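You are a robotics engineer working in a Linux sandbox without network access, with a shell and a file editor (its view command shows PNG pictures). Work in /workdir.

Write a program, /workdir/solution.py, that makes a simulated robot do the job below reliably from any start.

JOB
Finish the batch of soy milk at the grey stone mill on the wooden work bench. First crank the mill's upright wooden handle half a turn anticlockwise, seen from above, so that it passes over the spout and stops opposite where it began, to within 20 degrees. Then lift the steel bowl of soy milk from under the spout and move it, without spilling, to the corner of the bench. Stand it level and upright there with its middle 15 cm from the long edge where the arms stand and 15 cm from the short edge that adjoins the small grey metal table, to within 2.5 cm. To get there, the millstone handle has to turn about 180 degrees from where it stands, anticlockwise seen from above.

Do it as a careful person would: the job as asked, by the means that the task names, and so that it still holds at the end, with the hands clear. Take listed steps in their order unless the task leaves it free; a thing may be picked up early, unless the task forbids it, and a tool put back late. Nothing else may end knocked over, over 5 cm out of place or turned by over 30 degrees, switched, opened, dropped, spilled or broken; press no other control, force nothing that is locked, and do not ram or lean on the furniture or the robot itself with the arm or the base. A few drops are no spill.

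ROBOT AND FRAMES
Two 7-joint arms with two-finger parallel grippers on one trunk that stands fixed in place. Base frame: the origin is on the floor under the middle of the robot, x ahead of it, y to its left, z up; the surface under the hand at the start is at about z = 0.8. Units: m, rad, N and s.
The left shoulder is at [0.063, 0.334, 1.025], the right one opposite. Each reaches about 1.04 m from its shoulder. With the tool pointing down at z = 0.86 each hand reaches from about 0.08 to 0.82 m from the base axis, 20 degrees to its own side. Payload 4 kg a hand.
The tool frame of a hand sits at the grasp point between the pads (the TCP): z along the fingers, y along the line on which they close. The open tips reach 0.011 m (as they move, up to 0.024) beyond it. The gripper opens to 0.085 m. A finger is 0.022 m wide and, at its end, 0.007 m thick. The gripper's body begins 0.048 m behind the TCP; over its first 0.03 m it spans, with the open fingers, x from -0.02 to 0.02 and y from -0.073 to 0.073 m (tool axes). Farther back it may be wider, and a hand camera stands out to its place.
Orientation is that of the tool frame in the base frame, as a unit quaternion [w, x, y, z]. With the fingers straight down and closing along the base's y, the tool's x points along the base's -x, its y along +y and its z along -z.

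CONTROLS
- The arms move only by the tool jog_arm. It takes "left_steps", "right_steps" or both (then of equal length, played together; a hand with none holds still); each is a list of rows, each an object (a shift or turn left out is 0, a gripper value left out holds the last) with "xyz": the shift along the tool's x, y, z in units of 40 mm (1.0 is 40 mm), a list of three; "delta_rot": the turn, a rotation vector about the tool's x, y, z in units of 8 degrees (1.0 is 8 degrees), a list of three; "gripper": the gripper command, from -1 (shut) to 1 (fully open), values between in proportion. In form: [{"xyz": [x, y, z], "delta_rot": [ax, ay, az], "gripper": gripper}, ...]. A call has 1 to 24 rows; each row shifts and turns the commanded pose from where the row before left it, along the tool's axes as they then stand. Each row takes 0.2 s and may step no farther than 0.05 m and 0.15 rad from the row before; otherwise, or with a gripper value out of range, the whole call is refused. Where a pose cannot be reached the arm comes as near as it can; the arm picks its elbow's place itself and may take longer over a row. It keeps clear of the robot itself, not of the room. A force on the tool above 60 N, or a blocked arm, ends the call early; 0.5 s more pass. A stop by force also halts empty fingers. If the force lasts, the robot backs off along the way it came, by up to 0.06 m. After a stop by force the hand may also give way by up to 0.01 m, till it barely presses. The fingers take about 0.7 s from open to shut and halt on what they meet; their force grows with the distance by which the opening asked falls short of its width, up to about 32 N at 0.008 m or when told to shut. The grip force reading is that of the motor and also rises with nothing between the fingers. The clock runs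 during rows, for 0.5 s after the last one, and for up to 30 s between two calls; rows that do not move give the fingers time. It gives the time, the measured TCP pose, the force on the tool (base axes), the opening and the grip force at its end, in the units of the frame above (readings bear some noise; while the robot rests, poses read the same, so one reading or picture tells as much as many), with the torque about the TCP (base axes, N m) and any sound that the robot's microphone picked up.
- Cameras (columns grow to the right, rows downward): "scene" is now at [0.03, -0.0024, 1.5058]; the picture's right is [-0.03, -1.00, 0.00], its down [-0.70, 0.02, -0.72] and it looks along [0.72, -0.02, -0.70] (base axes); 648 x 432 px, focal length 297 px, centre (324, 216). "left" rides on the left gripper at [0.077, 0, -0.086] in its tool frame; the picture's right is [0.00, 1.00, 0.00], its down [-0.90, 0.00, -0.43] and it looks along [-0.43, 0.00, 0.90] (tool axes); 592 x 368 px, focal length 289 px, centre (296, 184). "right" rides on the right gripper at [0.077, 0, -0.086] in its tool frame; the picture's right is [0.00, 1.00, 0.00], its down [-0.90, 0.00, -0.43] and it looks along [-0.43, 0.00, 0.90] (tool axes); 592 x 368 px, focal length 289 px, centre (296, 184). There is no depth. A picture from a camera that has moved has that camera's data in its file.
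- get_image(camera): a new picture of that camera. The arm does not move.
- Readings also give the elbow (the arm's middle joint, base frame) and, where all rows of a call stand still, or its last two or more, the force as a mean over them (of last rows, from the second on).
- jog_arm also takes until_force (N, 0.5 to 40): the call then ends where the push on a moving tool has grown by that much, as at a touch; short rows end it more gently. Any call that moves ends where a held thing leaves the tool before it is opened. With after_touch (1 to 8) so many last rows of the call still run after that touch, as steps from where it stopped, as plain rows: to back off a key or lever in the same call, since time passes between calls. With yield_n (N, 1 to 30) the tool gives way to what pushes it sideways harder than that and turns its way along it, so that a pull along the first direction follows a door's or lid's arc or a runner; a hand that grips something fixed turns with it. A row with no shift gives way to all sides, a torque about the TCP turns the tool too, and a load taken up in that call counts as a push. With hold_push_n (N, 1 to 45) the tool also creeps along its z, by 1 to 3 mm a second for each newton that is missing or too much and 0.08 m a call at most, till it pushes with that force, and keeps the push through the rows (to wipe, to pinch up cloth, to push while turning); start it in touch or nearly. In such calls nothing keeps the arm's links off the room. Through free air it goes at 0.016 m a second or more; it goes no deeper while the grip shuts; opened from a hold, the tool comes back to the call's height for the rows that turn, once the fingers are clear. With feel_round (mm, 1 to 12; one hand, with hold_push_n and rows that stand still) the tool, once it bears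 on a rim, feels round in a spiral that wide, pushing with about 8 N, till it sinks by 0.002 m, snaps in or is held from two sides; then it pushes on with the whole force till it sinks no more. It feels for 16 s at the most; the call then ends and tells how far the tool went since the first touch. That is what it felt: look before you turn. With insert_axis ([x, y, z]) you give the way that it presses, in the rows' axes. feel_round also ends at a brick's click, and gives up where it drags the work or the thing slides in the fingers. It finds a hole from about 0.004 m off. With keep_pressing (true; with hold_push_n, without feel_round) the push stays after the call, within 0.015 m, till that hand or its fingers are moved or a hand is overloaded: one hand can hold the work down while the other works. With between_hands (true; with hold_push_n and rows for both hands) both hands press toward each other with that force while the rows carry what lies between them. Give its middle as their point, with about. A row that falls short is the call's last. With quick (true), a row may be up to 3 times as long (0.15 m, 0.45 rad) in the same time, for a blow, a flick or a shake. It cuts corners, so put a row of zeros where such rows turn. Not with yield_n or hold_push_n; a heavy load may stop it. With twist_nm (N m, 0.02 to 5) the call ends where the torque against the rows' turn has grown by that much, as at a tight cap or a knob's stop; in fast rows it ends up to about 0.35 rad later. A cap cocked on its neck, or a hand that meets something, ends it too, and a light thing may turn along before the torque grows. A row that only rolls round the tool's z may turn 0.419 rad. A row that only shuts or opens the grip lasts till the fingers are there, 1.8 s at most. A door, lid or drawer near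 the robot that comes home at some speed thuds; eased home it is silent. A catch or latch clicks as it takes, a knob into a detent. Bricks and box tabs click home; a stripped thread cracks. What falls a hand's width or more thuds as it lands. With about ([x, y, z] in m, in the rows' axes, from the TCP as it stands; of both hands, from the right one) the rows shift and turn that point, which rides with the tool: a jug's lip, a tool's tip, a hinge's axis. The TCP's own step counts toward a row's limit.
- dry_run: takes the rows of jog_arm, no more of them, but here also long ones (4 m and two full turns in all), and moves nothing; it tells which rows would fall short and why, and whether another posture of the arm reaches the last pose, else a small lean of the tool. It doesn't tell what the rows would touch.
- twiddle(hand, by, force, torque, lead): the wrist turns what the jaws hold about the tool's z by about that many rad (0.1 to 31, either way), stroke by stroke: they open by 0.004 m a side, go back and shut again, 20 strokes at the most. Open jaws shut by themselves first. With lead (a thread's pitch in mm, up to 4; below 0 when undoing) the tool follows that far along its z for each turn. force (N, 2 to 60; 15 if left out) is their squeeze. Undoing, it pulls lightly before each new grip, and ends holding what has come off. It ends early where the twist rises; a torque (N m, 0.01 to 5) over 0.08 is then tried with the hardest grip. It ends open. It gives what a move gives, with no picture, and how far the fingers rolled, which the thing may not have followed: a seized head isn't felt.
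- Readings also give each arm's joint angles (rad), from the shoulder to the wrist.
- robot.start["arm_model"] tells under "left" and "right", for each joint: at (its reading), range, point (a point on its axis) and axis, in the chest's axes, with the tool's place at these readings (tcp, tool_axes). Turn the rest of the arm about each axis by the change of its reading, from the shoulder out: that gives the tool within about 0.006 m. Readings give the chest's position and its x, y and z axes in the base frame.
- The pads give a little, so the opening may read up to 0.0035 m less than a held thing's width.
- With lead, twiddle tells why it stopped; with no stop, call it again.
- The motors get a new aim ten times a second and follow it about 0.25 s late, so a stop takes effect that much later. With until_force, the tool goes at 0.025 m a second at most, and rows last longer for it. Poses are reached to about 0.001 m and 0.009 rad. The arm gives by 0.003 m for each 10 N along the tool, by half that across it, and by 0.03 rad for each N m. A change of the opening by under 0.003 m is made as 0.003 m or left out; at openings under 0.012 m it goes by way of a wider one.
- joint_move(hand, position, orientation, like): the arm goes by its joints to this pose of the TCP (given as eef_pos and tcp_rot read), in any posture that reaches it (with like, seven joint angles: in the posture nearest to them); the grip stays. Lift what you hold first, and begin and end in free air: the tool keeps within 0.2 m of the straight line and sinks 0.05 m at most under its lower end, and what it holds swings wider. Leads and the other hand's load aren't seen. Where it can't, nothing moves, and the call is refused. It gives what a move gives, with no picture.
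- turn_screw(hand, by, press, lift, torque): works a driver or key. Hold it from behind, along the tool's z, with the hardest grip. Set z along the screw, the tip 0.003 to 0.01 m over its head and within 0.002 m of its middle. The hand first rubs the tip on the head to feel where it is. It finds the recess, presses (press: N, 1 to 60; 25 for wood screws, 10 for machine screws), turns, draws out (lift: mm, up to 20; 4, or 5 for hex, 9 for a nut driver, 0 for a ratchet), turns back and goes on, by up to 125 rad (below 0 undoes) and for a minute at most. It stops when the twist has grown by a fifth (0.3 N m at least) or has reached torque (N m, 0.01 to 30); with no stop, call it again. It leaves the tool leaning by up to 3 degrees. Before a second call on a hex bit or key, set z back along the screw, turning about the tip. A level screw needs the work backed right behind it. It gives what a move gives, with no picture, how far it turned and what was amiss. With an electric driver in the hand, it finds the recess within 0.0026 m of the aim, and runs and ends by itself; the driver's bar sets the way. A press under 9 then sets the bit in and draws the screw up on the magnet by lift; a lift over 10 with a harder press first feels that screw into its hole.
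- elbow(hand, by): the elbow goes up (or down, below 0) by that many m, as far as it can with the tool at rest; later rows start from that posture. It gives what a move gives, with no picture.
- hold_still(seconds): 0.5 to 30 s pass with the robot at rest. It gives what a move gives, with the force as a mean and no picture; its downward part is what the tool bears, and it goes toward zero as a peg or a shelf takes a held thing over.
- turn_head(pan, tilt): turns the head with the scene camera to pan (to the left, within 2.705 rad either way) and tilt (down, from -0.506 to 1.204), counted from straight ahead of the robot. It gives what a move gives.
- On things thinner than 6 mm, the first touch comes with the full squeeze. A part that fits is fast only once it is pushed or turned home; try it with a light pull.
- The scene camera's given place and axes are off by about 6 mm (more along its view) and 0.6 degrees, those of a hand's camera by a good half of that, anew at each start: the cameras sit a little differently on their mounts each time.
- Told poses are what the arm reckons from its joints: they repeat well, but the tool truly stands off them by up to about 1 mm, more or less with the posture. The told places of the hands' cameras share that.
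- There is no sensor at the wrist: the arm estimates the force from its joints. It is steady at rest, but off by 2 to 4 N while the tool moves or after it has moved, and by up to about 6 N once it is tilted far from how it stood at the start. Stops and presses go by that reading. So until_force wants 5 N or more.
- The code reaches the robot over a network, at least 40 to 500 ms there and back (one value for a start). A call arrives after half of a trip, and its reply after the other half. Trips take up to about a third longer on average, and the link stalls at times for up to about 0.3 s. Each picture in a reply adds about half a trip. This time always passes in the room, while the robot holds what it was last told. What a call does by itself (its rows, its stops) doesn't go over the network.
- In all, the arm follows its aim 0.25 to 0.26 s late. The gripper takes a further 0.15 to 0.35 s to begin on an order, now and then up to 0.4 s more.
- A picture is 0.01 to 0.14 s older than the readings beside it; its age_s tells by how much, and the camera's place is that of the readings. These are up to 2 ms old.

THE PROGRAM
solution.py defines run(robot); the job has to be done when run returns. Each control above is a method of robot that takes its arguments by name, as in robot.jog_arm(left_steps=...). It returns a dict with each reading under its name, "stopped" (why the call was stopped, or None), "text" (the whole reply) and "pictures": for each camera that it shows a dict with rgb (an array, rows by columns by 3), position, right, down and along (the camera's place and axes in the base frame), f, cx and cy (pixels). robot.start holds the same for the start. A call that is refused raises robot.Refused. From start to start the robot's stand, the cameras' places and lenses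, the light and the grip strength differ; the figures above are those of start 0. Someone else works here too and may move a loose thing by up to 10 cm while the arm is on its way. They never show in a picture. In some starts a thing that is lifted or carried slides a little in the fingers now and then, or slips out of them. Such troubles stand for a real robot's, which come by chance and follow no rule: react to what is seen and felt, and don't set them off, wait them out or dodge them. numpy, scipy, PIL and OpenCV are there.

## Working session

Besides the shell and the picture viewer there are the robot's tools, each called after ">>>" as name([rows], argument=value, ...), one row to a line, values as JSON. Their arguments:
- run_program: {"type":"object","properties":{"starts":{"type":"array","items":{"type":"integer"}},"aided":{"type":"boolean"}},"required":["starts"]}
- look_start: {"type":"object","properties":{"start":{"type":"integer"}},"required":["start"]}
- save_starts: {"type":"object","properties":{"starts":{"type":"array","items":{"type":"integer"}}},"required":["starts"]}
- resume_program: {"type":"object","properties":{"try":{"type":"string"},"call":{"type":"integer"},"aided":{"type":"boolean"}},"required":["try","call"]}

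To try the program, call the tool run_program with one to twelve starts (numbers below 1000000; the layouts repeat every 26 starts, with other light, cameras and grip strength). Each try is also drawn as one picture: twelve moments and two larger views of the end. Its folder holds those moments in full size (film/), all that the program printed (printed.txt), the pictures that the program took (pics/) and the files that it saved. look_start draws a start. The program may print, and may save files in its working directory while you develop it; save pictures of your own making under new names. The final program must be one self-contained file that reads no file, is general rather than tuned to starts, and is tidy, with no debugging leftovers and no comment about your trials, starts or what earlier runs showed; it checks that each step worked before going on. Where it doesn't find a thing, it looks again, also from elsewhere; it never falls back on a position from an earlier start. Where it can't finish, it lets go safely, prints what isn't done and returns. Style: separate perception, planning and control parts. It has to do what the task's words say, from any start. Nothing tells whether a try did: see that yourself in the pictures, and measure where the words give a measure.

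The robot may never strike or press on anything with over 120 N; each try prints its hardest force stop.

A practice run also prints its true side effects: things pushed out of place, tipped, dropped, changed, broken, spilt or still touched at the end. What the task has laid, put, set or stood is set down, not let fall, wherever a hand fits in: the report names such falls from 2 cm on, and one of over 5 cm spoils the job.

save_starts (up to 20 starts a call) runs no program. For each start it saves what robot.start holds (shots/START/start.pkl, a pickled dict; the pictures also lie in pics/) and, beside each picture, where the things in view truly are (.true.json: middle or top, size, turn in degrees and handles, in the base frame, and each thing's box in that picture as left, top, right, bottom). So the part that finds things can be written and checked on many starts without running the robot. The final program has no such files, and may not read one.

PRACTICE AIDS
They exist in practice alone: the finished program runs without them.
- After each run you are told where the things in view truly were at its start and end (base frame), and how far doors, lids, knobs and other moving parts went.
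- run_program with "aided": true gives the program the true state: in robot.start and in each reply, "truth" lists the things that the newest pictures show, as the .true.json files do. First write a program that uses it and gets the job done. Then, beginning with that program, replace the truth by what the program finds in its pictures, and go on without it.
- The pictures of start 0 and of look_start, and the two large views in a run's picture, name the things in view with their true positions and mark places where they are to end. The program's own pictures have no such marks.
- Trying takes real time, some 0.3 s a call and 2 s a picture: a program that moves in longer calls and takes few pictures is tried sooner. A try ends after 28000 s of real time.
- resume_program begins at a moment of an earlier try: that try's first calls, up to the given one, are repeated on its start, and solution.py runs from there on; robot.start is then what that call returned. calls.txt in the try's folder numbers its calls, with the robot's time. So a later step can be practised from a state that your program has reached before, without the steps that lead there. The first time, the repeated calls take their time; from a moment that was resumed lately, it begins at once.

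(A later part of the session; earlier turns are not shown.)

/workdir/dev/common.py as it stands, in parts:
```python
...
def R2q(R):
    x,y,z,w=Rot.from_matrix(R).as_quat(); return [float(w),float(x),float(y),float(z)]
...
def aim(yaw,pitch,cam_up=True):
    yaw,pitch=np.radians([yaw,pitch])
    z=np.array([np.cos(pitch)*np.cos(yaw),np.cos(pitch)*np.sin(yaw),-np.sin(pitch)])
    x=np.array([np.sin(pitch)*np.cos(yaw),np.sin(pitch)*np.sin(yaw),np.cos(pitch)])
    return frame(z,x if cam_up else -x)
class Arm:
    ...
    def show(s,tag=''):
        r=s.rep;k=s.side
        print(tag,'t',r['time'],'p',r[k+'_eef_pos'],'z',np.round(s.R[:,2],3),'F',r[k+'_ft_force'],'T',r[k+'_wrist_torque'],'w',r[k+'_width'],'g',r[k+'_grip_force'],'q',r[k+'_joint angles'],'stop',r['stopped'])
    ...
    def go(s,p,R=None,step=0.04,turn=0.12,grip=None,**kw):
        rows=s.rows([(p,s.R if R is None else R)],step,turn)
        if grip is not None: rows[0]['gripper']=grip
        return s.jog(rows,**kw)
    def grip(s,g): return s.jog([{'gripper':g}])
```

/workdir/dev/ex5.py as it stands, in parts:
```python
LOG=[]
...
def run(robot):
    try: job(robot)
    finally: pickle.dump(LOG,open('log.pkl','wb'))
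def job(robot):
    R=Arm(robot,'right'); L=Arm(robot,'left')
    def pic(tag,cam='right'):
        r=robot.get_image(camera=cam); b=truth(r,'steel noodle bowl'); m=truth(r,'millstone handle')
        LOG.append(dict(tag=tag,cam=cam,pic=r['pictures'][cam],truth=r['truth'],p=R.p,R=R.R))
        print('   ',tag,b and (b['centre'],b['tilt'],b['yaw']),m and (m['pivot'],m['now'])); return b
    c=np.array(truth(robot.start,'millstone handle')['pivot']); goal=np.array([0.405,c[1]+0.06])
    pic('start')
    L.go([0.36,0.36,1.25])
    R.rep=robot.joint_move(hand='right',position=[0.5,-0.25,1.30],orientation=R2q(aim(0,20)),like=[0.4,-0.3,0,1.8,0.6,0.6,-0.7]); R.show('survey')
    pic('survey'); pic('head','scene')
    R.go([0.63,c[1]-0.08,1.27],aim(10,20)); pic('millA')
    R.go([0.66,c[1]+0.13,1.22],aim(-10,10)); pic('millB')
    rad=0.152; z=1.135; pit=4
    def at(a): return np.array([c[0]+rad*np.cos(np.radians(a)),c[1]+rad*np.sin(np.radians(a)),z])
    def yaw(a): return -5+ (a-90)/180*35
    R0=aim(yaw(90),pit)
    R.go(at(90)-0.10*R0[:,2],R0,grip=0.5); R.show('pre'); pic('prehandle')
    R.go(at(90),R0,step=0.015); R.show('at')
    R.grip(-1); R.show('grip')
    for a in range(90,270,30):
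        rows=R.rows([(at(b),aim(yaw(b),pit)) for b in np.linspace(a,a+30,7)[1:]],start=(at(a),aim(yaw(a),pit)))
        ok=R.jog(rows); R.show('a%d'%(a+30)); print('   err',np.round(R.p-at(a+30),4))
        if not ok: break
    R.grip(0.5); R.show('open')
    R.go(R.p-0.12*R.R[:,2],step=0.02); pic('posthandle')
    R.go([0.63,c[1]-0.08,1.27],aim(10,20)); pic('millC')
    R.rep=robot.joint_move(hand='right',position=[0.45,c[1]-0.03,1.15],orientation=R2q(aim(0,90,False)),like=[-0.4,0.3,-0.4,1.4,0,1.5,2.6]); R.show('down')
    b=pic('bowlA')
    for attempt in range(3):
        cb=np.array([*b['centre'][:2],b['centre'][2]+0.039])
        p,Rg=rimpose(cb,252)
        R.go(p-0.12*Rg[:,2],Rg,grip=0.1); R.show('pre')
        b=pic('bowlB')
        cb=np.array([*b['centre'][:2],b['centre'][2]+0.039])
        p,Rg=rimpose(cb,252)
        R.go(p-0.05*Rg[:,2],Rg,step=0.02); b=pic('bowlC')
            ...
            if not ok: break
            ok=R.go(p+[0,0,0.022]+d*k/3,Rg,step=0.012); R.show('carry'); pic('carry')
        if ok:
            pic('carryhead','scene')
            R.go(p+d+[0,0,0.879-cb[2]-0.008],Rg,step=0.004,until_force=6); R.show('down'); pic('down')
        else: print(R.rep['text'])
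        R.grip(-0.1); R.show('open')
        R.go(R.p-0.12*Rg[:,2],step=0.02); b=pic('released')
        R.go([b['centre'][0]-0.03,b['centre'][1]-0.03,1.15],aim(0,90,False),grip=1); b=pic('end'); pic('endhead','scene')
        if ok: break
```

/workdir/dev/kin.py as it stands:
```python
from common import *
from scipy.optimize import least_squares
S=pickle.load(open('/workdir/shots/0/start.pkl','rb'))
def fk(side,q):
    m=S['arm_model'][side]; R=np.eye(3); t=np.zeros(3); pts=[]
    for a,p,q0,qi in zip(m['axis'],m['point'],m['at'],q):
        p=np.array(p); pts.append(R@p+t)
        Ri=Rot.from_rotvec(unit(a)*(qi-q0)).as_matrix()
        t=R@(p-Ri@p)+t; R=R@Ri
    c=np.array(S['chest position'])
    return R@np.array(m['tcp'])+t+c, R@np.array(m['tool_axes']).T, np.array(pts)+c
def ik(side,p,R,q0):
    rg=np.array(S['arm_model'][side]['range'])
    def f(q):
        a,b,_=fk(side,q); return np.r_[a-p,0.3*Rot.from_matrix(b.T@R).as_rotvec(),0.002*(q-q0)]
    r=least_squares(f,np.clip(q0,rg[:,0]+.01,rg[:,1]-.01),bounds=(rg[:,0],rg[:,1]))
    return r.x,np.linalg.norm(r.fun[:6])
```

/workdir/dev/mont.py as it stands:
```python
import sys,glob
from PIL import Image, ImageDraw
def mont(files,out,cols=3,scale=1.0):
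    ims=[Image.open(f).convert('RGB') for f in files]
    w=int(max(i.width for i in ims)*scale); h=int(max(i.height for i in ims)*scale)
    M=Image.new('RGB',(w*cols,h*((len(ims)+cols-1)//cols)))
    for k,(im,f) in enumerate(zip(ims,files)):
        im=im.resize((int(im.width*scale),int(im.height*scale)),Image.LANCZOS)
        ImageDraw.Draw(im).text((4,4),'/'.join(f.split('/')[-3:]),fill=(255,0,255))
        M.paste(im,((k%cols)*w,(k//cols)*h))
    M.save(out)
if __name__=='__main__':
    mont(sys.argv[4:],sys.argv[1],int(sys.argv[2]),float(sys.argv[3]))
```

>>> run_program(starts=[1,2,3], aided=true)

```text
start 1: the program ran to its end; ended at 98 s after 51 calls; force stops 0; side effects: none; picture: runs/007_start1/film.png
truly, at the start (base frame, m): millstone handle middle [0.925, -0.305, 1.044], turned to 180.0 degrees (shut 0.0, open 360.0); steel noodle bowl middle [0.68, -0.31, 0.856], turned 90.0 degrees; hand vacuum power button middle [0.406, 0.0, 0.897], slid to -0.0 (shut 0.0, open 0.002); hand vacuum middle [0.486, 0.0, 0.821], turned -180.0 degrees
truly, at the end (base frame, m): millstone handle middle [0.925, -0.314, 1.044], turned to 356.9 degrees (shut 0.0, open 360.0); steel noodle bowl middle [0.407, -0.25, 0.84], turned 90.0 degrees; hand vacuum power button middle [0.406, 0.0, 0.897], slid to -0.0 (shut 0.0, open 0.002); soybean measuring cup middle [0.585, -0.53, 0.85], turned -90.0 degrees
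truly, parts that move: millstone handle turns from 0 (shut) to 360 (open) degrees: 180 at the start, 180 to 356.9 on the way, 356.9 at the end; hand vacuum power button slides from 0 (shut) to 2 (open) mm: -0 at the start, -0 to -0 on the way, -0 at the end; can crusher lever turns from 0 (shut) to 100 (open) degrees: -0 at the start, -0 to -0 on the way, -0 at the end; tofu press lever turns from 0 (shut) to 85 (open) degrees: -0 at the start, -0 to -0 on the way, -0 at the end; juice press lever turns from 0 (shut) to 85 (open) degrees: -0 at the start, -0 to -0 on the way, -0 at the end
25, -0.707, 1.227, 0.222, 1.072, 2.887] stop None
    at ([0.68, -0.31, 0.856], 0, 90.0) ([0.925, -0.31, 1.005], 356.9)
grip t 76.0 p [0.6528, -0.393, 0.8785] z [ 0.112  0.333 -0.936] F [-2.4, -1.6, 1.2] T [0.13, -0.15, -0.15] w 0.0027 g 32.9 q [-0.623, 0.925, -0.709, 1.23, 0.22, 1.068, 2.89] stop None
    grip ([0.68, -0.311, 0.856], 0, 90.0) ([0.925, -0.31, 1.005], 356.9)
lift t 78.0 p [0.6534, -0.3931, 0.8997] z [ 0.11   0.329 -0.938] F [-2.1, -2.3, -2.4] T [0.06, -0.22, -0.09] w 0.0027 g 33.8 q [-0.62, 0.901, -0.716, 1.201, 0.215, 1.117, 2.883] stop None
    lift ([0.681, -0.311, 0.877], 0, 90.0) ([0.925, -0.31, 1.005], 356.9)
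carry t 80.9 p [0.5616, -0.374, 0.9007] z [ 0.106  0.334 -0.937] F [-1.5, -2.2, -1.7] T [0.17, -0.05, -0.02] w 0.0027 g 34.3 q [-0.792, 0.759, -0.838, 1.574, 0.229, 0.946, 2.838] stop None
    carry ([0.587, -0.291, 0.878], 1, 90.0) ([0.925, -0.31, 1.005], 356.9)
carry t 83.7 p [0.4699, -0.353, 0.9003] z [ 0.107  0.338 -0.935] F [-1.9, -0.8, -1.2] T [-0.1, -0.11, -0.09] w 0.0027 g 33.7 q [-1.002, 0.658, -1.021, 1.895, 0.272, 0.803, 2.758] stop None
    carry ([0.497, -0.27, 0.878], 1, 90.0) ([0.925, -0.31, 1.005], 356.9)
carry t 86.5 p [0.3774, -0.3328, 0.8993] z [ 0.109  0.331 -0.937] F [-2.4, -0.2, -0.8] T [-0.2, -0.19, 0.03] w 0.0027 g 33.6 q [-1.239, 0.546, -1.211, 2.182, 0.257, 0.682, 2.73] stop None
    carry ([0.405, -0.251, 0.877], 0, 90.0) ([0.925, -0.31, 1.005], 356.9)
    carryhead ([0.405, -0.25, 0.877], 0, 90.0) ([0.925, -0.31, 1.005], 356.9)
STOP stopped in row 12 (right hand): the force on the tool changed by as much as was asked; the commanded pose now lies on the row's line, as far along as the tool got
down t 90.5 p [0.3793, -0.3325, 0.8623] z [ 0.11   0.331 -0.937] F [-3.2, 0.2, -2.9] T [-0.26, -0.27, -0.06] w 0.0027 g 33.2 q [-1.136, 0.611, -1.087, 2.229, 0.346, 0.559, 2.69] stop stopped in row 12 (right hand): the force on the tool changed by as much as was asked; the commanded pose now lies on the row's line, as far along as the tool got
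    down ([0.407, -0.25, 0.84], 0, 90.0) ([0.925, -0.31, 1.005], 356.9)
open t 92.5 p [0.3794, -0.3326, 0.8624] z [ 0.11   0.331 -0.937] F [-3.3, 0.3, -0.2] T [-0.03, -0.36, -0.05] w 0.038 g 0.1 q [-1.136, 0.613, -1.089, 2.229, 0.346, 0.56, 2.69] stop None
    released ([0.407, -0.25, 0.84], 0, 90.0) ([0.925, -0.31, 1.005], 356.9)
    end ([0.407, -0.25, 0.84], 0, 90.0) ([0.925, -0.31, 1.005], 356.9)
    endhead ([0.407, -0.25, 0.84], 0, 90.0) ([0.925, -0.31, 1.005], 356.9)

start 2: the program ran to its end; ended at 92 s after 51 calls; force stops 0; side effects: none; picture: runs/007_start2/film.png
truly, at the start (base frame, m): millstone handle middle [0.925, -0.255, 1.044], turned to 180.0 degrees (shut 0.0, open 360.0); steel noodle bowl middle [0.68, -0.26, 0.856], turned 90.0 degrees; hand vacuum power button middle [0.406, 0.05, 0.897], slid to -0.0 (shut 0.0, open 0.002); hand vacuum middle [0.486, 0.05, 0.821], turned -180.0 degrees
truly, at the end (base frame, m): millstone handle middle [0.925, -0.265, 1.044], turned to 357.2 degrees (shut 0.0, open 360.0); steel noodle bowl middle [0.405, -0.2, 0.84], turned 90.0 degrees; hand vacuum power button middle [0.406, 0.05, 0.897], slid to -0.0 (shut 0.0, open 0.002); soybean measuring cup middle [0.585, -0.48, 0.85], turned -90.0 degrees
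truly, parts that move: millstone handle turns from 0 (shut) to 360 (open) degrees: 180 at the start, 180 to 357.2 on the way, 357.2 at the end; hand vacuum power button slides from 0 (shut) to 2 (open) mm: -0 at the start, -0 to -0 on the way, -0 at the end; can crusher lever turns from 0 (shut) to 100 (open) degrees: -0 at the start, -0 to -0 on the way, -0 at the end; juice press lever turns from 0 (shut) to 85 (open) degrees: -0 at the start, -0 to -0 on the way, -0 at the end; tofu press lever turns from 0 (shut) to 85 (open) degrees: -0 at the start, -0 to -0 on the way, -0 at the end
71 g 0.0 q [-0.515, 0.876, -0.62, 1.286, 0.134, 1.004, 2.862] stop None
    at ([0.68, -0.26, 0.856], 0, 90.0) ([0.925, -0.26, 1.005], 357.2)
grip t 72.0 p [0.6526, -0.343, 0.8785] z [ 0.111  0.331 -0.937] F [0.2, 0.8, -0.9] T [-0.09, -0.08, -0.09] w 0.0028 g 27.2 q [-0.513, 0.874, -0.618, 1.286, 0.134, 1.005, 2.861] stop None
    grip ([0.68, -0.26, 0.856], 0, 90.0) ([0.925, -0.26, 1.005], 357.2)
lift t 73.8 p [0.653, -0.3435, 0.8999] z [ 0.101  0.331 -0.938] F [0.7, 1.3, -4.1] T [-0.36, 0.05, -0.07] w 0.0028 g 27.0 q [-0.511, 0.857, -0.628, 1.244, 0.129, 1.072, 2.861] stop None
    lift ([0.679, -0.261, 0.877], 0, 90.0) ([0.925, -0.26, 1.005], 357.2)
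carry t 76.6 p [0.5608, -0.322, 0.8998] z [ 0.11   0.341 -0.934] F [0.1, 2.2, -4.7] T [-0.09, -0.14, -0.04] w 0.0028 g 27.4 q [-0.66, 0.696, -0.738, 1.635, 0.12, 0.862, 2.822] stop None
    carry ([0.588, -0.24, 0.878], 1, 90.0) ([0.925, -0.26, 1.005], 357.2)
carry t 79.3 p [0.4697, -0.3041, 0.9] z [ 0.11   0.333 -0.936] F [0.7, 0.8, -5.3] T [0.15, 0.0, -0.12] w 0.0028 g 27.3 q [-0.819, 0.56, -0.874, 1.944, 0.112, 0.717, 2.8] stop None
    carry ([0.496, -0.222, 0.877], 0, 90.0) ([0.925, -0.26, 1.005], 357.2)
carry t 81.8 p [0.378, -0.2825, 0.9001] z [ 0.104  0.33  -0.938] F [0.8, 0.4, -4.6] T [-0.06, -0.04, 0.13] w 0.0028 g 27.6 q [-1.051, 0.459, -1.124, 2.213, 0.131, 0.609, 2.717] stop None
    carry ([0.405, -0.2, 0.877], 0, 90.0) ([0.925, -0.26, 1.005], 357.2)
    carryhead ([0.405, -0.2, 0.877], 0, 90.0) ([0.925, -0.26, 1.005], 357.2)
STOP stopped in row 12 (right hand): the force on the tool changed by as much as was asked; the commanded pose now lies on the row's line, as far along as the tool got
down t 85.5 p [0.3788, -0.2823, 0.8625] z [ 0.107  0.334 -0.937] F [0.5, 0.6, -4.5] T [-0.09, 0.14, 0.11] w 0.0028 g 27.6 q [-0.939, 0.532, -0.998, 2.271, 0.216, 0.468, 2.672] stop stopped in row 12 (right hand): the force on the tool changed by as much as was asked; the commanded pose now lies on the row's line, as far along as the tool got
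    down ([0.405, -0.2, 0.84], 0, 90.0) ([0.925, -0.26, 1.005], 357.2)
open t 87.2 p [0.3788, -0.2824, 0.8627] z [ 0.107  0.334 -0.937] F [-0.1, 0.5, -1.9] T [0.14, -0.01, 0.09] w 0.038 g 0.0 q [-0.939, 0.532, -0.998, 2.271, 0.216, 0.468, 2.672] stop None
    released ([0.405, -0.2, 0.84], 0, 90.0) ([0.925, -0.26, 1.005], 357.2)
    end ([0.405, -0.2, 0.84], 0, 90.0) ([0.925, -0.26, 1.005], 357.2)
    endhead ([0.405, -0.2, 0.84], 0, 90.0) ([0.925, -0.26, 1.005], 357.2)

start 3: the program ran to its end; ended at 86 s after 51 calls; force stops 0; side effects: none; picture: runs/007_start3/film.png
truly, at the start (base frame, m): millstone handle middle [0.925, -0.205, 1.044], turned to 180.0 degrees (shut 0.0, open 360.0); steel noodle bowl middle [0.68, -0.21, 0.856], turned 90.0 degrees; hand vacuum power button middle [0.406, 0.1, 0.897], slid to -0.0 (shut 0.0, open 0.002)
truly, at the end (base frame, m): millstone handle middle [0.925, -0.214, 1.044], turned to 357.0 degrees (shut 0.0, open 360.0); steel noodle bowl middle [0.406, -0.15, 0.84], turned 90.0 degrees; hand vacuum power button middle [0.406, 0.1, 0.897], slid to -0.0 (shut 0.0, open 0.002); soybean measuring cup middle [0.585, -0.43, 0.85], turned -90.0 degrees
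truly, parts that move: millstone handle turns from 0 (shut) to 360 (open) degrees: 180 at the start, 180 to 357 on the way, 357 at the end; hand vacuum power button slides from 0 (shut) to 2 (open) mm: -0 at the start, -0 to -0 on the way, -0 at the end; can crusher lever turns from 0 (shut) to 100 (open) degrees: -0 at the start, -0 to -0 on the way, -0 at the end; tofu press lever turns from 0 (shut) to 85 (open) degrees: -0 at the start, -0 to -0 on the way, -0 at the end
0 q [-0.367, 0.822, -0.473, 1.328, -0.007, 0.949, 2.88] stop None
    at ([0.68, -0.21, 0.856], 0, 90.0) ([0.925, -0.21, 1.005], 357.0)
grip t 69.2 p [0.6523, -0.2924, 0.879] z [ 0.107  0.326 -0.939] F [1.7, 1.0, 0.9] T [-0.04, 0.31, 0.12] w 0.0027 g 35.9 q [-0.361, 0.82, -0.468, 1.325, -0.002, 0.955, 2.873] stop None
    grip ([0.68, -0.211, 0.856], 0, 90.0) ([0.925, -0.21, 1.005], 357.0)
lift t 70.6 p [0.6533, -0.2946, 0.9003] z [ 0.109  0.333 -0.936] F [0.6, -0.2, -2.2] T [-0.1, 0.12, -0.07] w 0.0027 g 35.8 q [-0.37, 0.799, -0.478, 1.293, -0.007, 1.007, 2.869] stop None
    lift ([0.681, -0.213, 0.877], 0, 90.0) ([0.925, -0.21, 1.005], 357.0)
carry t 72.9 p [0.561, -0.2721, 0.9] z [ 0.105  0.336 -0.936] F [0.6, -0.8, -1.9] T [0.01, 0.18, 0.01] w 0.0027 g 35.3 q [-0.497, 0.649, -0.628, 1.658, 0.03, 0.819, 2.801] stop None
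    carry ([0.588, -0.19, 0.877], 1, 90.0) ([0.925, -0.21, 1.005], 357.0)
carry t 75.1 p [0.4697, -0.2533, 0.8991] z [ 0.115  0.334 -0.935] F [1.0, -0.8, -2.2] T [0.11, 0.25, 0.12] w 0.0027 g 35.7 q [-0.628, 0.506, -0.766, 1.972, 0.012, 0.651, 2.77] stop None
    carry ([0.497, -0.171, 0.876], 0, 90.0) ([0.925, -0.21, 1.005], 357.0)
carry t 77.4 p [0.3781, -0.233, 0.9005] z [ 0.105  0.33  -0.938] F [1.1, -0.8, -3.0] T [0.16, 0.17, -0.03] w 0.0027 g 35.5 q [-0.798, 0.37, -0.97, 2.231, -0.037, 0.546, 2.738] stop None
    carry ([0.405, -0.151, 0.877], 0, 90.0) ([0.925, -0.21, 1.005], 357.0)
    carryhead ([0.405, -0.151, 0.877], 0, 90.0) ([0.925, -0.21, 1.005], 357.0)
STOP stopped in row 12 (right hand): the force on the tool changed by as much as was asked; the commanded pose now lies on the row's line, as far along as the tool got
down t 80.6 p [0.3783, -0.2322, 0.8631] z [ 0.107  0.336 -0.936] F [0.0, -0.4, -2.6] T [-0.1, 0.24, 0.0] w 0.0027 g 35.1 q [-0.693, 0.461, -0.867, 2.29, 0.044, 0.394, 2.693] stop stopped in row 12 (right hand): the force on the tool changed by as much as was asked; the commanded pose now lies on the row's line, as far along as the tool got
    down ([0.406, -0.15, 0.84], 0, 90.0) ([0.925, -0.21, 1.005], 357.0)
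open t 81.9 p [0.3784, -0.2323, 0.8632] z [ 0.107  0.336 -0.936] F [-0.3, -0.8, -0.2] T [0.19, 0.03, 0.06] w 0.0378 g 0.0 q [-0.693, 0.461, -0.867, 2.29, 0.044, 0.394, 2.693] stop None
    released ([0.406, -0.15, 0.84], 0, 90.0) ([0.925, -0.21, 1.005], 357.0)
    end ([0.406, -0.15, 0.84], 0, 90.0) ([0.925, -0.21, 1.005], 357.0)
    endhead ([0.406, -0.15, 0.84], 0, 90.0) ([0.925, -0.21, 1.005], 357.0)
```

```bash
cd /workdir; for s in 1 3; do grep -E "^(survey|pre|at|grip|a[0-9]|open|down|   err)" runs/007_start$s/printed.txt | head -19 | sed -E 's/ z \[[^]]*\]//; s/ stop None//; s/ T \[[^]]*\]//'; done; ls runs/007_start1; python3 dev/mont.py /tmp/m.png 4 0.75 $(ls runs/007_start1/pics/*.png | grep -v /000_ | sed -n '2,12p;19,24p')
```

```text
survey t 16.4 p [0.5001, -0.2501, 1.3001] F [-2.8, -3.0, 0.9] w 0.0853 g 0.0 q [0.234, -0.353, -0.15, 1.958, 0.791, 0.482, -0.913]
pre t 27.7 p [0.826, -0.1483, 1.1427] F [-2.2, -3.3, 1.1] w 0.0643 g 0.0 q [0.426, 0.656, -0.003, 1.578, -0.803, -0.759, 0.606]
at t 30.3 p [0.9252, -0.1575, 1.1342] F [-1.9, -1.9, -0.1] w 0.0643 g 0.1 q [0.363, 0.843, 0.047, 1.218, -0.848, -0.562, 0.696]
grip t 32.3 p [0.9252, -0.1578, 1.1346] F [-3.1, -3.2, 0.3] w 0.0244 g 38.4 q [0.363, 0.841, 0.047, 1.22, -0.846, -0.562, 0.695]
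a120 t 34.3 p [0.8509, -0.1751, 1.1347] F [4.1, 0.2, -0.6] w 0.0244 g 38.0 q [0.227, 0.67, -0.103, 1.587, -0.454, -0.679, 0.41]
   err [ 0.0019  0.0033 -0.0003]
a150 t 36.3 p [0.792, -0.224, 1.1346] F [-4.5, 5.2, 1.0] w 0.0248 g 37.7 q [-0.012, 0.553, -0.22, 1.843, -0.059, -0.747, 0.157]
   err [-0.0014  0.01   -0.0004]
a180 t 38.3 p [0.7672, -0.3002, 1.1343] F [-15.8, 2.1, 0.7] w 0.0244 g 37.4 q [-0.342, 0.532, -0.321, 1.908, 0.422, -0.764, -0.122]
   err [-0.0058  0.0098 -0.0007]
a210 t 40.3 p [0.7908, -0.3823, 1.1342] F [-12.8, -0.4, 1.0] w 0.0244 g 38.0 q [-0.604, 0.642, -0.403, 1.716, 0.929, -0.74, -0.445]
   err [-0.0026  0.0037 -0.0008]
a240 t 42.3 p [0.8488, -0.4371, 1.1343] F [-8.7, 1.6, 0.8] w 0.0244 g 37.8 q [-0.651, 0.826, -0.396, 1.333, 1.396, -0.757, -0.862]
   err [-0.0002  0.0045 -0.0007]
a270 t 44.5 p [0.9243, -0.4565, 1.134] F [-10.1, 1.3, 2.2] w 0.0256 g 35.9 q [-0.534, 1.051, -0.265, 0.799, 1.691, -0.885, -1.302]
   err [-0.0007  0.0055 -0.001 ]
open t 46.5 p [0.9243, -0.4564, 1.1341] F [-4.2, -1.7, 2.0] w 0.064 g 0.1 q [-0.534, 1.049, -0.267, 0.805, 1.686, -0.881, -1.297]
down t 66.9 p [0.4505, -0.3399, 1.1498] F [-1.9, 0.6, 0.5] w 0.064 g 0.2 q [-0.609, 0.258, -0.796, 1.306, 0.185, 1.648, 2.986]
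pre t 69.8 p [0.639, -0.4338, 0.9893] F [-2.1, -1.1, 1.8] w 0.0467 g 0.1 q [-0.654, 0.81, -0.682, 1.037, 0.124, 1.367, 2.96]
survey t 15.3 p [0.4994, -0.2502, 1.3003] F [-0.2, -3.1, -0.8] w 0.085 g 0.0 q [0.218, -0.356, -0.152, 1.957, 0.754, 0.473, -0.874]
pre t 25.9 p [0.826, -0.0477, 1.1416] F [-0.8, -0.6, -1.7] w 0.0644 g 0.0 q [0.986, 0.841, 0.738, 1.4, 1.939, 0.445, -2.597]
at t 28.0 p [0.9246, -0.0587, 1.1348] F [-1.1, -1.9, -1.3] w 0.0644 g 0.1 q [0.775, 1.005, 0.707, 1.03, 1.655, 0.316, -2.306]
grip t 29.7 p [0.9239, -0.0571, 1.136] F [0.7, 0.2, -1.1] w 0.0246 g 39.6 q [0.777, 1.004, 0.705, 1.028, 1.649, 0.314, -2.297]
a120 t 31.4 p [0.8495, -0.0744, 1.1361] F [4.6, 2.8, -0.3] w 0.0246 g 39.2 q [0.661, 0.747, 0.333, 1.456, 2.435, 0.565, -2.78]
   err [0.0005 0.004  0.0011]
a150 t 33.3 p [0.7906, -0.1239, 1.1364] F [-1.5, 6.3, 1.0] w 0.025 g 40.2 q [0.218, 0.595, -0.215, 1.763, 2.765, 0.775, -2.761]
   err [-0.0028  0.0101  0.0014]
a180 t 35.2 p [0.7638, -0.1999, 1.1366] F [-15.7, 4.1, 0.1] w 0.025 g 39.9 q [-0.368, 0.628, -0.735, 1.902, 3.084, 0.77, -2.697]
   err [-0.0092  0.0101  0.0016]
a210 t 37.0 p [0.7876, -0.2836, 1.1372] F [-9.7, -1.9, 1.1] w 0.0246 g 39.8 q [-0.845, 1.019, -1.337, 1.787, 3.065, 0.504, -2.098]
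   err [-0.0058  0.0024  0.0022]
a240 t 38.7 p [0.8448, -0.3376, 1.1374] F [-7.6, 1.6, 1.3] w 0.0246 g 39.5 q [-0.88, 1.208, -1.443, 1.473, 2.847, 0.108, -1.656]
   err [-0.0042  0.004   0.0024]
a270 t 40.5 p [0.9213, -0.3582, 1.1376] F [-7.2, 0.6, 0.8] w 0.0246 g 39.3 q [-0.702, 1.203, -1.211, 1.012, 2.595, -0.325, -1.499]
   err [-0.0037  0.0038  0.0026]
open t 42.2 p [0.9214, -0.3583, 1.1376] F [-0.5, -0.9, -1.2] w 0.064 g 0.0 q [-0.702, 1.201, -1.208, 1.012, 2.59, -0.325, -1.497]
down t 62.4 p [0.45, -0.2395, 1.1505] F [0.5, -0.5, 0.2] w 0.064 g 0.1 q [-0.206, 0.255, -0.595, 1.276, 0.143, 1.651, 2.779]
pre t 64.6 p [0.6393, -0.3334, 0.9889] F [1.5, 0.1, -1.2] w 0.0468 g 0.0 q [-0.438, 0.7, -0.483, 1.173, -0.047, 1.243, 2.906]
calls.txt
film
film.png
log.pkl
pics
printed.txt
solution.py
```

View /tmp/m.png

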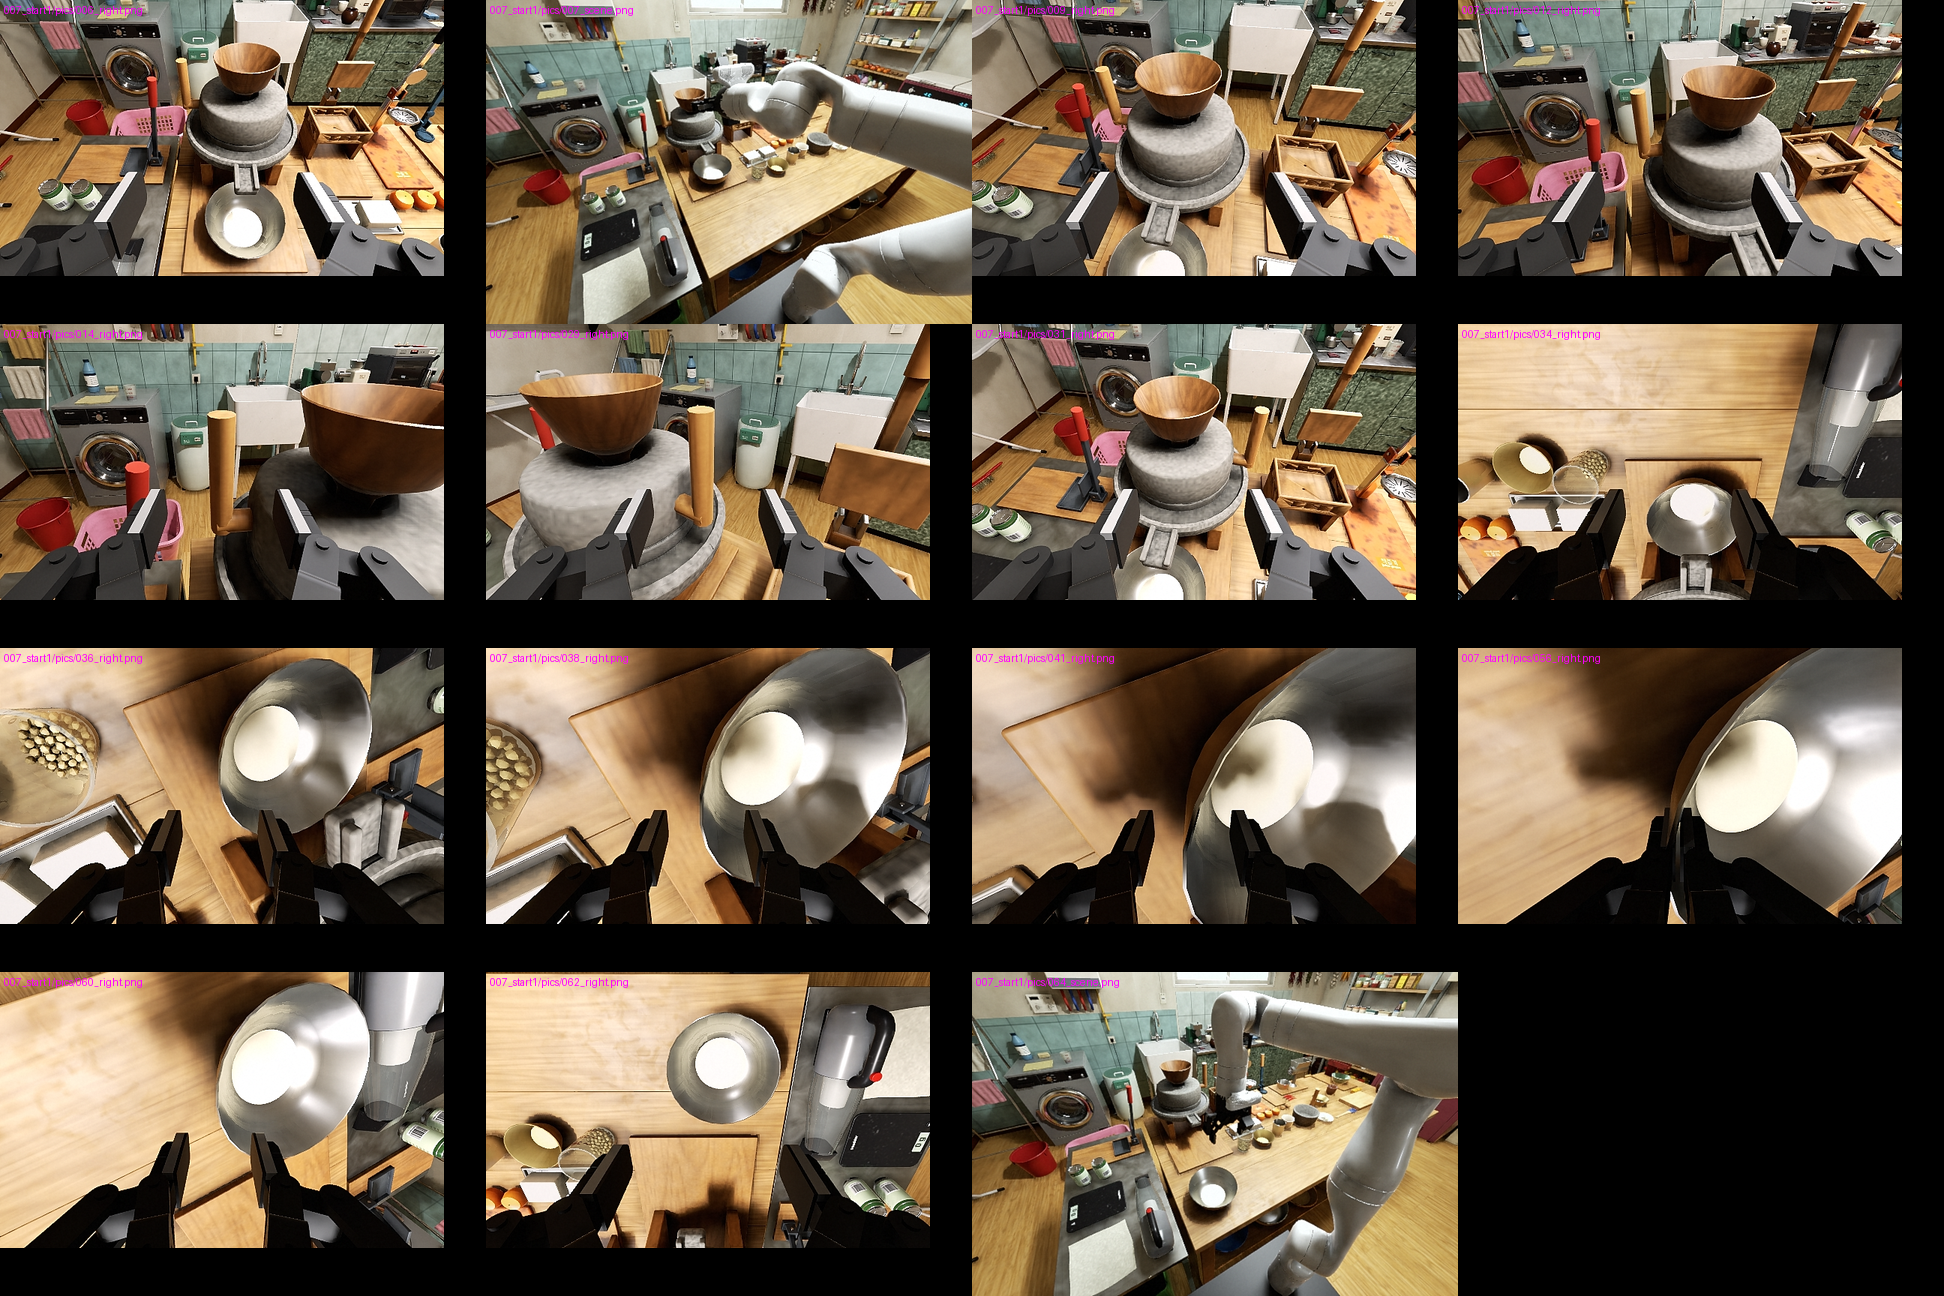

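```bash
cd /workdir/dev && python3 - <<'EOF'
from kin import *
q=np.array([0.2,-0.2,0,1.9,0,-0.4,0])
for p,R in [([0.56,-0.28,1.24],aim(0,0)),([0.64,-0.36,1.25],aim(10,5)),([0.66,-0.10,1.22],aim(-10,5)),([0.826,-0.05,1.14],aim(-5,4))]:
    q,e=ik('right',np.array(p),R,q); print(np.round(q,2),round(e,4), np.round(fk('right',q)[2][3],2))
s=open('ex5.py').read()
s=s.replace("position=[0.5,-0.25,1.30],orientation=R2q(aim(0,20)),like=[0.4,-0.3,0,1.8,0.6,0.6,-0.7]","position=[0.56,-0.28,1.24],orientation=R2q(aim(0,0)),like=[0.2,-0.2,0,2.1,-0.4,-0.4,0.4]")
s=s.replace("R.go([0.63,c[1]-0.08,1.27],aim(10,20))","R.go([0.66,c[1]-0.10,1.23],aim(10,2))").replace("R.go([0.66,c[1]+0.13,1.22],aim(-10,10))","R.go([0.68,c[1]+0.13,1.20],aim(-8,2))")
s=s.replace("R.go([b['centre'][0]-0.03,b['centre'][1]-0.03,1.15],aim(0,90,False),grip=1)","R.go([b['centre'][0]-0.07,b['centre'][1]-0.02,1.15],aim(0,90,False),grip=1)")
s=s.replace("R.show('down')\n    b=pic('bowlA')","R.show('down'); R.grip(1)\n    b=pic('bowlA')")
s=s.replace("""    try: job(robot)
    finally: pickle.dump(LOG,open('log.pkl','wb'))""","""    import contextlib
    try:
        with open('log.txt','w') as f, contextlib.redirect_stdout(f): job(robot)
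    finally: pickle.dump(LOG,open('log.pkl','wb'))""")
open('ex5.py','w').write(s)
EOF
cat common.py ex5.py > ../solution.py
```

```text
[ 0.15 -0.1  -0.09  2.37 -0.36 -0.73  0.27] 0.0 [ 0.02 -0.34  1.44]
[-0.18  0.05  0.12  2.08  0.85 -0.65 -0.7 ] 0.0001 [ 0.08 -0.34  1.44]
[ 0.55  0.38 -0.28  1.79 -1.23 -1.09  0.97] 0.0001 [ 0.19 -0.25  1.42]
[ 0.47  0.77 -0.22  1.39 -0.99 -0.9   0.89] 0.0 [ 0.32 -0.2   1.33]
```

>>> run_program(starts=[4,5,6,7,8,9,10,11,12,13], aided=true)

```text
start 4: the program ran to its end; ended at 96 s after 52 calls; force stops 0; side effects: none; picture: runs/008_start4/film.png
truly, at the start (base frame, m): millstone handle middle [0.925, -0.305, 1.044], turned to 180.0 degrees (shut 0.0, open 360.0); steel noodle bowl middle [0.68, -0.31, 0.856], turned 90.0 degrees; hand vacuum power button middle [0.406, 0.0, 0.897], slid to -0.0 (shut 0.0, open 0.002)
truly, at the end (base frame, m): millstone handle middle [0.925, -0.314, 1.044], turned to 357.1 degrees (shut 0.0, open 360.0); steel noodle bowl middle [0.406, -0.25, 0.84], turned 90.0 degrees; hand vacuum power button middle [0.406, 0.0, 0.897], slid to -0.0 (shut 0.0, open 0.002)
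truly, parts that move: millstone handle turns from 0 (shut) to 360 (open) degrees: 180 at the start, 180 to 357.1 on the way, 357.1 at the end; hand vacuum power button slides from 0 (shut) to 2 (open) mm: -0 at the start, -0 to -0 on the way, -0 at the end; can crusher lever turns from 0 (shut) to 100 (open) degrees: -0 at the start, -0 to -0 on the way, -0 at the end; tofu press lever turns from 0 (shut) to 85 (open) degrees: -0 at the start, -0 to -0 on the way, -0 at the end; juice press lever turns from 0 (shut) to 85 (open) degrees: -0 at the start, -0 to -0 on the way, -0 at the end

start 5: the program ran to its end; ended at 79 s after 52 calls; force stops 0; side effects: none; picture: runs/008_start5/film.png
truly, at the start (base frame, m): millstone handle middle [0.925, -0.255, 1.044], turned to 180.0 degrees (shut 0.0, open 360.0); steel noodle bowl middle [0.68, -0.26, 0.856], turned 90.0 degrees; hand vacuum power button middle [0.406, 0.05, 0.897], slid to -0.0 (shut 0.0, open 0.002); hand vacuum middle [0.486, 0.05, 0.821], turned -180.0 degrees
truly, at the end (base frame, m): millstone handle middle [0.925, -0.265, 1.044], turned to 357.7 degrees (shut 0.0, open 360.0); steel noodle bowl middle [0.405, -0.2, 0.84], turned 90.0 degrees; hand vacuum power button middle [0.406, 0.05, 0.897], slid to -0.0 (shut 0.0, open 0.002)
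truly, parts that move: millstone handle turns from 0 (shut) to 360 (open) degrees: 180 at the start, 180 to 357.7 on the way, 357.7 at the end; hand vacuum power button slides from 0 (shut) to 2 (open) mm: -0 at the start, -0 to -0 on the way, -0 at the end; can crusher lever turns from 0 (shut) to 100 (open) degrees: -0 at the start, -0 to -0 on the way, -0 at the end; tofu press lever turns from 0 (shut) to 85 (open) degrees: -0 at the start, -0 to -0 on the way, -0 at the end; juice press lever turns from 0 (shut) to 85 (open) degrees: -0 at the start, -0 to -0 on the way, -0 at the end

start 6: the program ran to its end; ended at 83 s after 52 calls; force stops 0; side effects: none; picture: runs/008_start6/film.png
truly, at the start (base frame, m): millstone handle middle [0.925, -0.205, 1.044], turned to 180.0 degrees (shut 0.0, open 360.0); steel noodle bowl middle [0.68, -0.21, 0.856], turned 90.0 degrees; hand vacuum power button middle [0.406, 0.1, 0.897], slid to -0.0 (shut 0.0, open 0.002); hand vacuum middle [0.486, 0.1, 0.821], turned -180.0 degrees
truly, at the end (base frame, m): millstone handle middle [0.925, -0.215, 1.044], turned to 357.1 degrees (shut 0.0, open 360.0); steel noodle bowl middle [0.406, -0.152, 0.84], turned 90.0 degrees; hand vacuum power button middle [0.406, 0.1, 0.897], slid to -0.0 (shut 0.0, open 0.002)
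truly, parts that move: millstone handle turns from 0 (shut) to 360 (open) degrees: 180 at the start, 180 to 357.1 on the way, 357.1 at the end; hand vacuum power button slides from 0 (shut) to 2 (open) mm: -0 at the start, -0 to -0 on the way, -0 at the end; can crusher lever turns from 0 (shut) to 100 (open) degrees: -0 at the start, -0 to -0 on the way, -0 at the end; tofu press lever turns from 0 (shut) to 85 (open) degrees: -0 at the start, -0 to -0 on the way, -0 at the end; juice press lever turns from 0 (shut) to 85 (open) degrees: -0 at the start, -0 to -0 on the way, -0 at the end

start 7: the program ran to its end; ended at 83 s after 52 calls; force stops 0; side effects: none; picture: runs/008_start7/film.png
truly, at the start (base frame, m): millstone handle middle [0.925, -0.305, 1.044], turned to 180.0 degrees (shut 0.0, open 360.0); steel noodle bowl middle [0.68, -0.31, 0.856], turned 90.0 degrees; hand vacuum power button middle [0.406, 0.0, 0.897], slid to -0.0 (shut 0.0, open 0.002); hand vacuum middle [0.486, 0.0, 0.821], turned -180.0 degrees
truly, at the end (base frame, m): millstone handle middle [0.925, -0.314, 1.044], turned to 357.6 degrees (shut 0.0, open 360.0); steel noodle bowl middle [0.405, -0.25, 0.84], turned 90.0 degrees; hand vacuum power button middle [0.406, 0.0, 0.897], slid to -0.0 (shut 0.0, open 0.002)
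truly, parts that move: millstone handle turns from 0 (shut) to 360 (open) degrees: 180 at the start, 180 to 357.6 on the way, 357.6 at the end; hand vacuum power button slides from 0 (shut) to 2 (open) mm: -0 at the start, -0 to -0 on the way, -0 at the end; can crusher lever turns from 0 (shut) to 100 (open) degrees: -0 at the start, -0 to -0 on the way, -0 at the end; tofu press lever turns from 0 (shut) to 85 (open) degrees: -0 at the start, -0 to -0 on the way, -0 at the end; juice press lever turns from 0 (shut) to 85 (open) degrees: -0 at the start, -0 to -0 on the way, -0 at the end

start 8: the program ran to its end; ended at 81 s after 52 calls; force stops 0; side effects: none; picture: runs/008_start8/film.png
truly, at the start (base frame, m): millstone handle middle [0.925, -0.255, 1.044], turned to 180.0 degrees (shut 0.0, open 360.0); steel noodle bowl middle [0.68, -0.26, 0.856], turned 90.0 degrees; hand vacuum power button middle [0.406, 0.05, 0.897], slid to -0.0 (shut 0.0, open 0.002); hand vacuum middle [0.486, 0.05, 0.821], turned -180.0 degrees
truly, at the end (base frame, m): millstone handle middle [0.925, -0.264, 1.044], turned to 357.7 degrees (shut 0.0, open 360.0); steel noodle bowl middle [0.406, -0.201, 0.84], turned 90.0 degrees; hand vacuum power button middle [0.406, 0.05, 0.897], slid to -0.0 (shut 0.0, open 0.002)
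truly, parts that move: millstone handle turns from 0 (shut) to 360 (open) degrees: 180 at the start, 180 to 357.7 on the way, 357.7 at the end; hand vacuum power button slides from 0 (shut) to 2 (open) mm: -0 at the start, -0 to -0 on the way, -0 at the end; can crusher lever turns from 0 (shut) to 100 (open) degrees: -0 at the start, -0 to -0 on the way, -0 at the end; tofu press lever turns from 0 (shut) to 85 (open) degrees: -0 at the start, -0 to -0 on the way, -0 at the end; juice press lever turns from 0 (shut) to 85 (open) degrees: -0 at the start, -0 to -0 on the way, -0 at the end

start 9: the program ran to its end; ended at 85 s after 52 calls; force stops 0; side effects: none; picture: runs/008_start9/film.png
truly, at the start (base frame, m): millstone handle middle [0.925, -0.205, 1.044], turned to 180.0 degrees (shut 0.0, open 360.0); steel noodle bowl middle [0.68, -0.21, 0.856], turned 90.0 degrees; hand vacuum power button middle [0.406, 0.1, 0.897], slid to -0.0 (shut 0.0, open 0.002)
truly, at the end (base frame, m): millstone handle middle [0.925, -0.214, 1.044], turned to 357.1 degrees (shut 0.0, open 360.0); steel noodle bowl middle [0.404, -0.15, 0.84], turned 90.0 degrees; hand vacuum power button middle [0.406, 0.1, 0.897], slid to -0.0 (shut 0.0, open 0.002)
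truly, parts that move: millstone handle turns from 0 (shut) to 360 (open) degrees: 180 at the start, 180 to 357.1 on the way, 357.1 at the end; hand vacuum power button slides from 0 (shut) to 2 (open) mm: -0 at the start, -0 to -0 on the way, -0 at the end; can crusher lever turns from 0 (shut) to 100 (open) degrees: -0 at the start, -0 to -0 on the way, -0 at the end; tofu press lever turns from 0 (shut) to 85 (open) degrees: -0 at the start, -0 to -0 on the way, -0 at the end; juice press lever turns from 0 (shut) to 85 (open) degrees: -0 at the start, -0 to -0 on the way, -0 at the end

start 10: the program ran to its end; ended at 88 s after 52 calls; force stops 0; side effects: none; picture: runs/008_start10/film.png
truly, at the start (base frame, m): millstone handle middle [0.925, -0.305, 1.044], turned to 180.0 degrees (shut 0.0, open 360.0); steel noodle bowl middle [0.68, -0.31, 0.856], turned 90.0 degrees; hand vacuum power button middle [0.406, 0.0, 0.897], slid to -0.0 (shut 0.0, open 0.002); hand vacuum middle [0.486, 0.0, 0.821], turned -180.0 degrees
truly, at the end (base frame, m): millstone handle middle [0.925, -0.315, 1.044], turned to 357.0 degrees (shut 0.0, open 360.0); steel noodle bowl middle [0.405, -0.25, 0.84], turned 90.0 degrees; hand vacuum power button middle [0.406, 0.0, 0.897], slid to -0.0 (shut 0.0, open 0.002)
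truly, parts that move: millstone handle turns from 0 (shut) to 360 (open) degrees: 180 at the start, 180 to 357 on the way, 357 at the end; hand vacuum power button slides from 0 (shut) to 2 (open) mm: -0 at the start, -0 to -0 on the way, -0 at the end; can crusher lever turns from 0 (shut) to 100 (open) degrees: -0 at the start, -0 to -0 on the way, -0 at the end; tofu press lever turns from 0 (shut) to 85 (open) degrees: -0 at the start, -0 to -0 on the way, -0 at the end; juice press lever turns from 0 (shut) to 85 (open) degrees: -0 at the start, -0 to -0 on the way, -0 at the end

start 11: the program ran to its end; ended at 78 s after 52 calls; force stops 0; side effects: none; picture: runs/008_start11/film.png
truly, at the start (base frame, m): millstone handle middle [0.925, -0.255, 1.044], turned to 180.0 degrees (shut 0.0, open 360.0); steel noodle bowl middle [0.68, -0.26, 0.856], turned 90.0 degrees; hand vacuum power button middle [0.406, 0.05, 0.897], slid to -0.0 (shut 0.0, open 0.002); hand vacuum middle [0.486, 0.05, 0.821], turned -180.0 degrees
truly, at the end (base frame, m): millstone handle middle [0.925, -0.265, 1.044], turned to 357.1 degrees (shut 0.0, open 360.0); steel noodle bowl middle [0.405, -0.201, 0.84], turned 90.0 degrees; hand vacuum power button middle [0.406, 0.05, 0.897], slid to -0.0 (shut 0.0, open 0.002)
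truly, parts that move: millstone handle turns from 0 (shut) to 360 (open) degrees: 180 at the start, 180 to 357.1 on the way, 357.1 at the end; hand vacuum power button slides from 0 (shut) to 2 (open) mm: -0 at the start, -0 to -0 on the way, -0 at the end; can crusher lever turns from 0 (shut) to 100 (open) degrees: -0 at the start, -0 to -0 on the way, -0 at the end; tofu press lever turns from 0 (shut) to 85 (open) degrees: -0 at the start, -0 to -0 on the way, -0 at the end; juice press lever turns from 0 (shut) to 85 (open) degrees: -0 at the start, -0 to -0 on the way, -0 at the end

start 12: the program ran to its end; ended at 79 s after 52 calls; force stops 0; side effects: none; picture: runs/008_start12/film.png
truly, at the start (base frame, m): millstone handle middle [0.925, -0.205, 1.044], turned to 180.0 degrees (shut 0.0, open 360.0); steel noodle bowl middle [0.68, -0.21, 0.856], turned 90.0 degrees; hand vacuum power button middle [0.406, 0.1, 0.897], slid to -0.0 (shut 0.0, open 0.002); hand vacuum middle [0.486, 0.1, 0.821], turned -180.0 degrees
truly, at the end (base frame, m): millstone handle middle [0.925, -0.215, 1.044], turned to 357.5 degrees (shut 0.0, open 360.0); steel noodle bowl middle [0.408, -0.143, 0.84], turned 90.0 degrees; hand vacuum power button middle [0.406, 0.1, 0.897], slid to -0.0 (shut 0.0, open 0.002)
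truly, parts that move: millstone handle turns from 0 (shut) to 360 (open) degrees: 180 at the start, 180 to 357.5 on the way, 357.5 at the end; hand vacuum power button slides from 0 (shut) to 2 (open) mm: -0 at the start, -0 to -0 on the way, -0 at the end; can crusher lever turns from 0 (shut) to 100 (open) degrees: -0 at the start, -0 to -0 on the way, -0 at the end; tofu press lever turns from 0 (shut) to 85 (open) degrees: -0 at the start, -0 to -0 on the way, -0 at the end; juice press lever turns from 0 (shut) to 85 (open) degrees: -0 at the start, -0 to -0 on the way, -0 at the end

start 13: the program ran to its end; ended at 83 s after 52 calls; force stops 0; side effects: none; picture: runs/008_start13/film.png
truly, at the start (base frame, m): millstone handle middle [0.925, -0.305, 1.044], turned to 180.0 degrees (shut 0.0, open 360.0); steel noodle bowl middle [0.68, -0.31, 0.856], turned 90.0 degrees; hand vacuum power button middle [0.406, 0.0, 0.897], slid to -0.0 (shut 0.0, open 0.002); hand vacuum middle [0.486, 0.0, 0.821], turned -180.0 degrees
truly, at the end (base frame, m): millstone handle middle [0.925, -0.315, 1.044], turned to 356.7 degrees (shut 0.0, open 360.0); steel noodle bowl middle [0.406, -0.25, 0.84], turned 90.0 degrees; hand vacuum power button middle [0.406, 0.0, 0.897], slid to -0.0 (shut 0.0, open 0.002)
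truly, parts that move: millstone handle turns from 0 (shut) to 360 (open) degrees: 180 at the start, 180 to 356.7 on the way, 356.7 at the end; hand vacuum power button slides from 0 (shut) to 2 (open) mm: -0 at the start, -0 to -0 on the way, -0 at the end; can crusher lever turns from 0 (shut) to 100 (open) degrees: -0 at the start, -0 to -0 on the way, -0 at the end; tofu press lever turns from 0 (shut) to 85 (open) degrees: -0 at the start, -0 to -0 on the way, -0 at the end; juice press lever turns from 0 (shut) to 85 (open) degrees: -0 at the start, -0 to -0 on the way, -0 at the end
```

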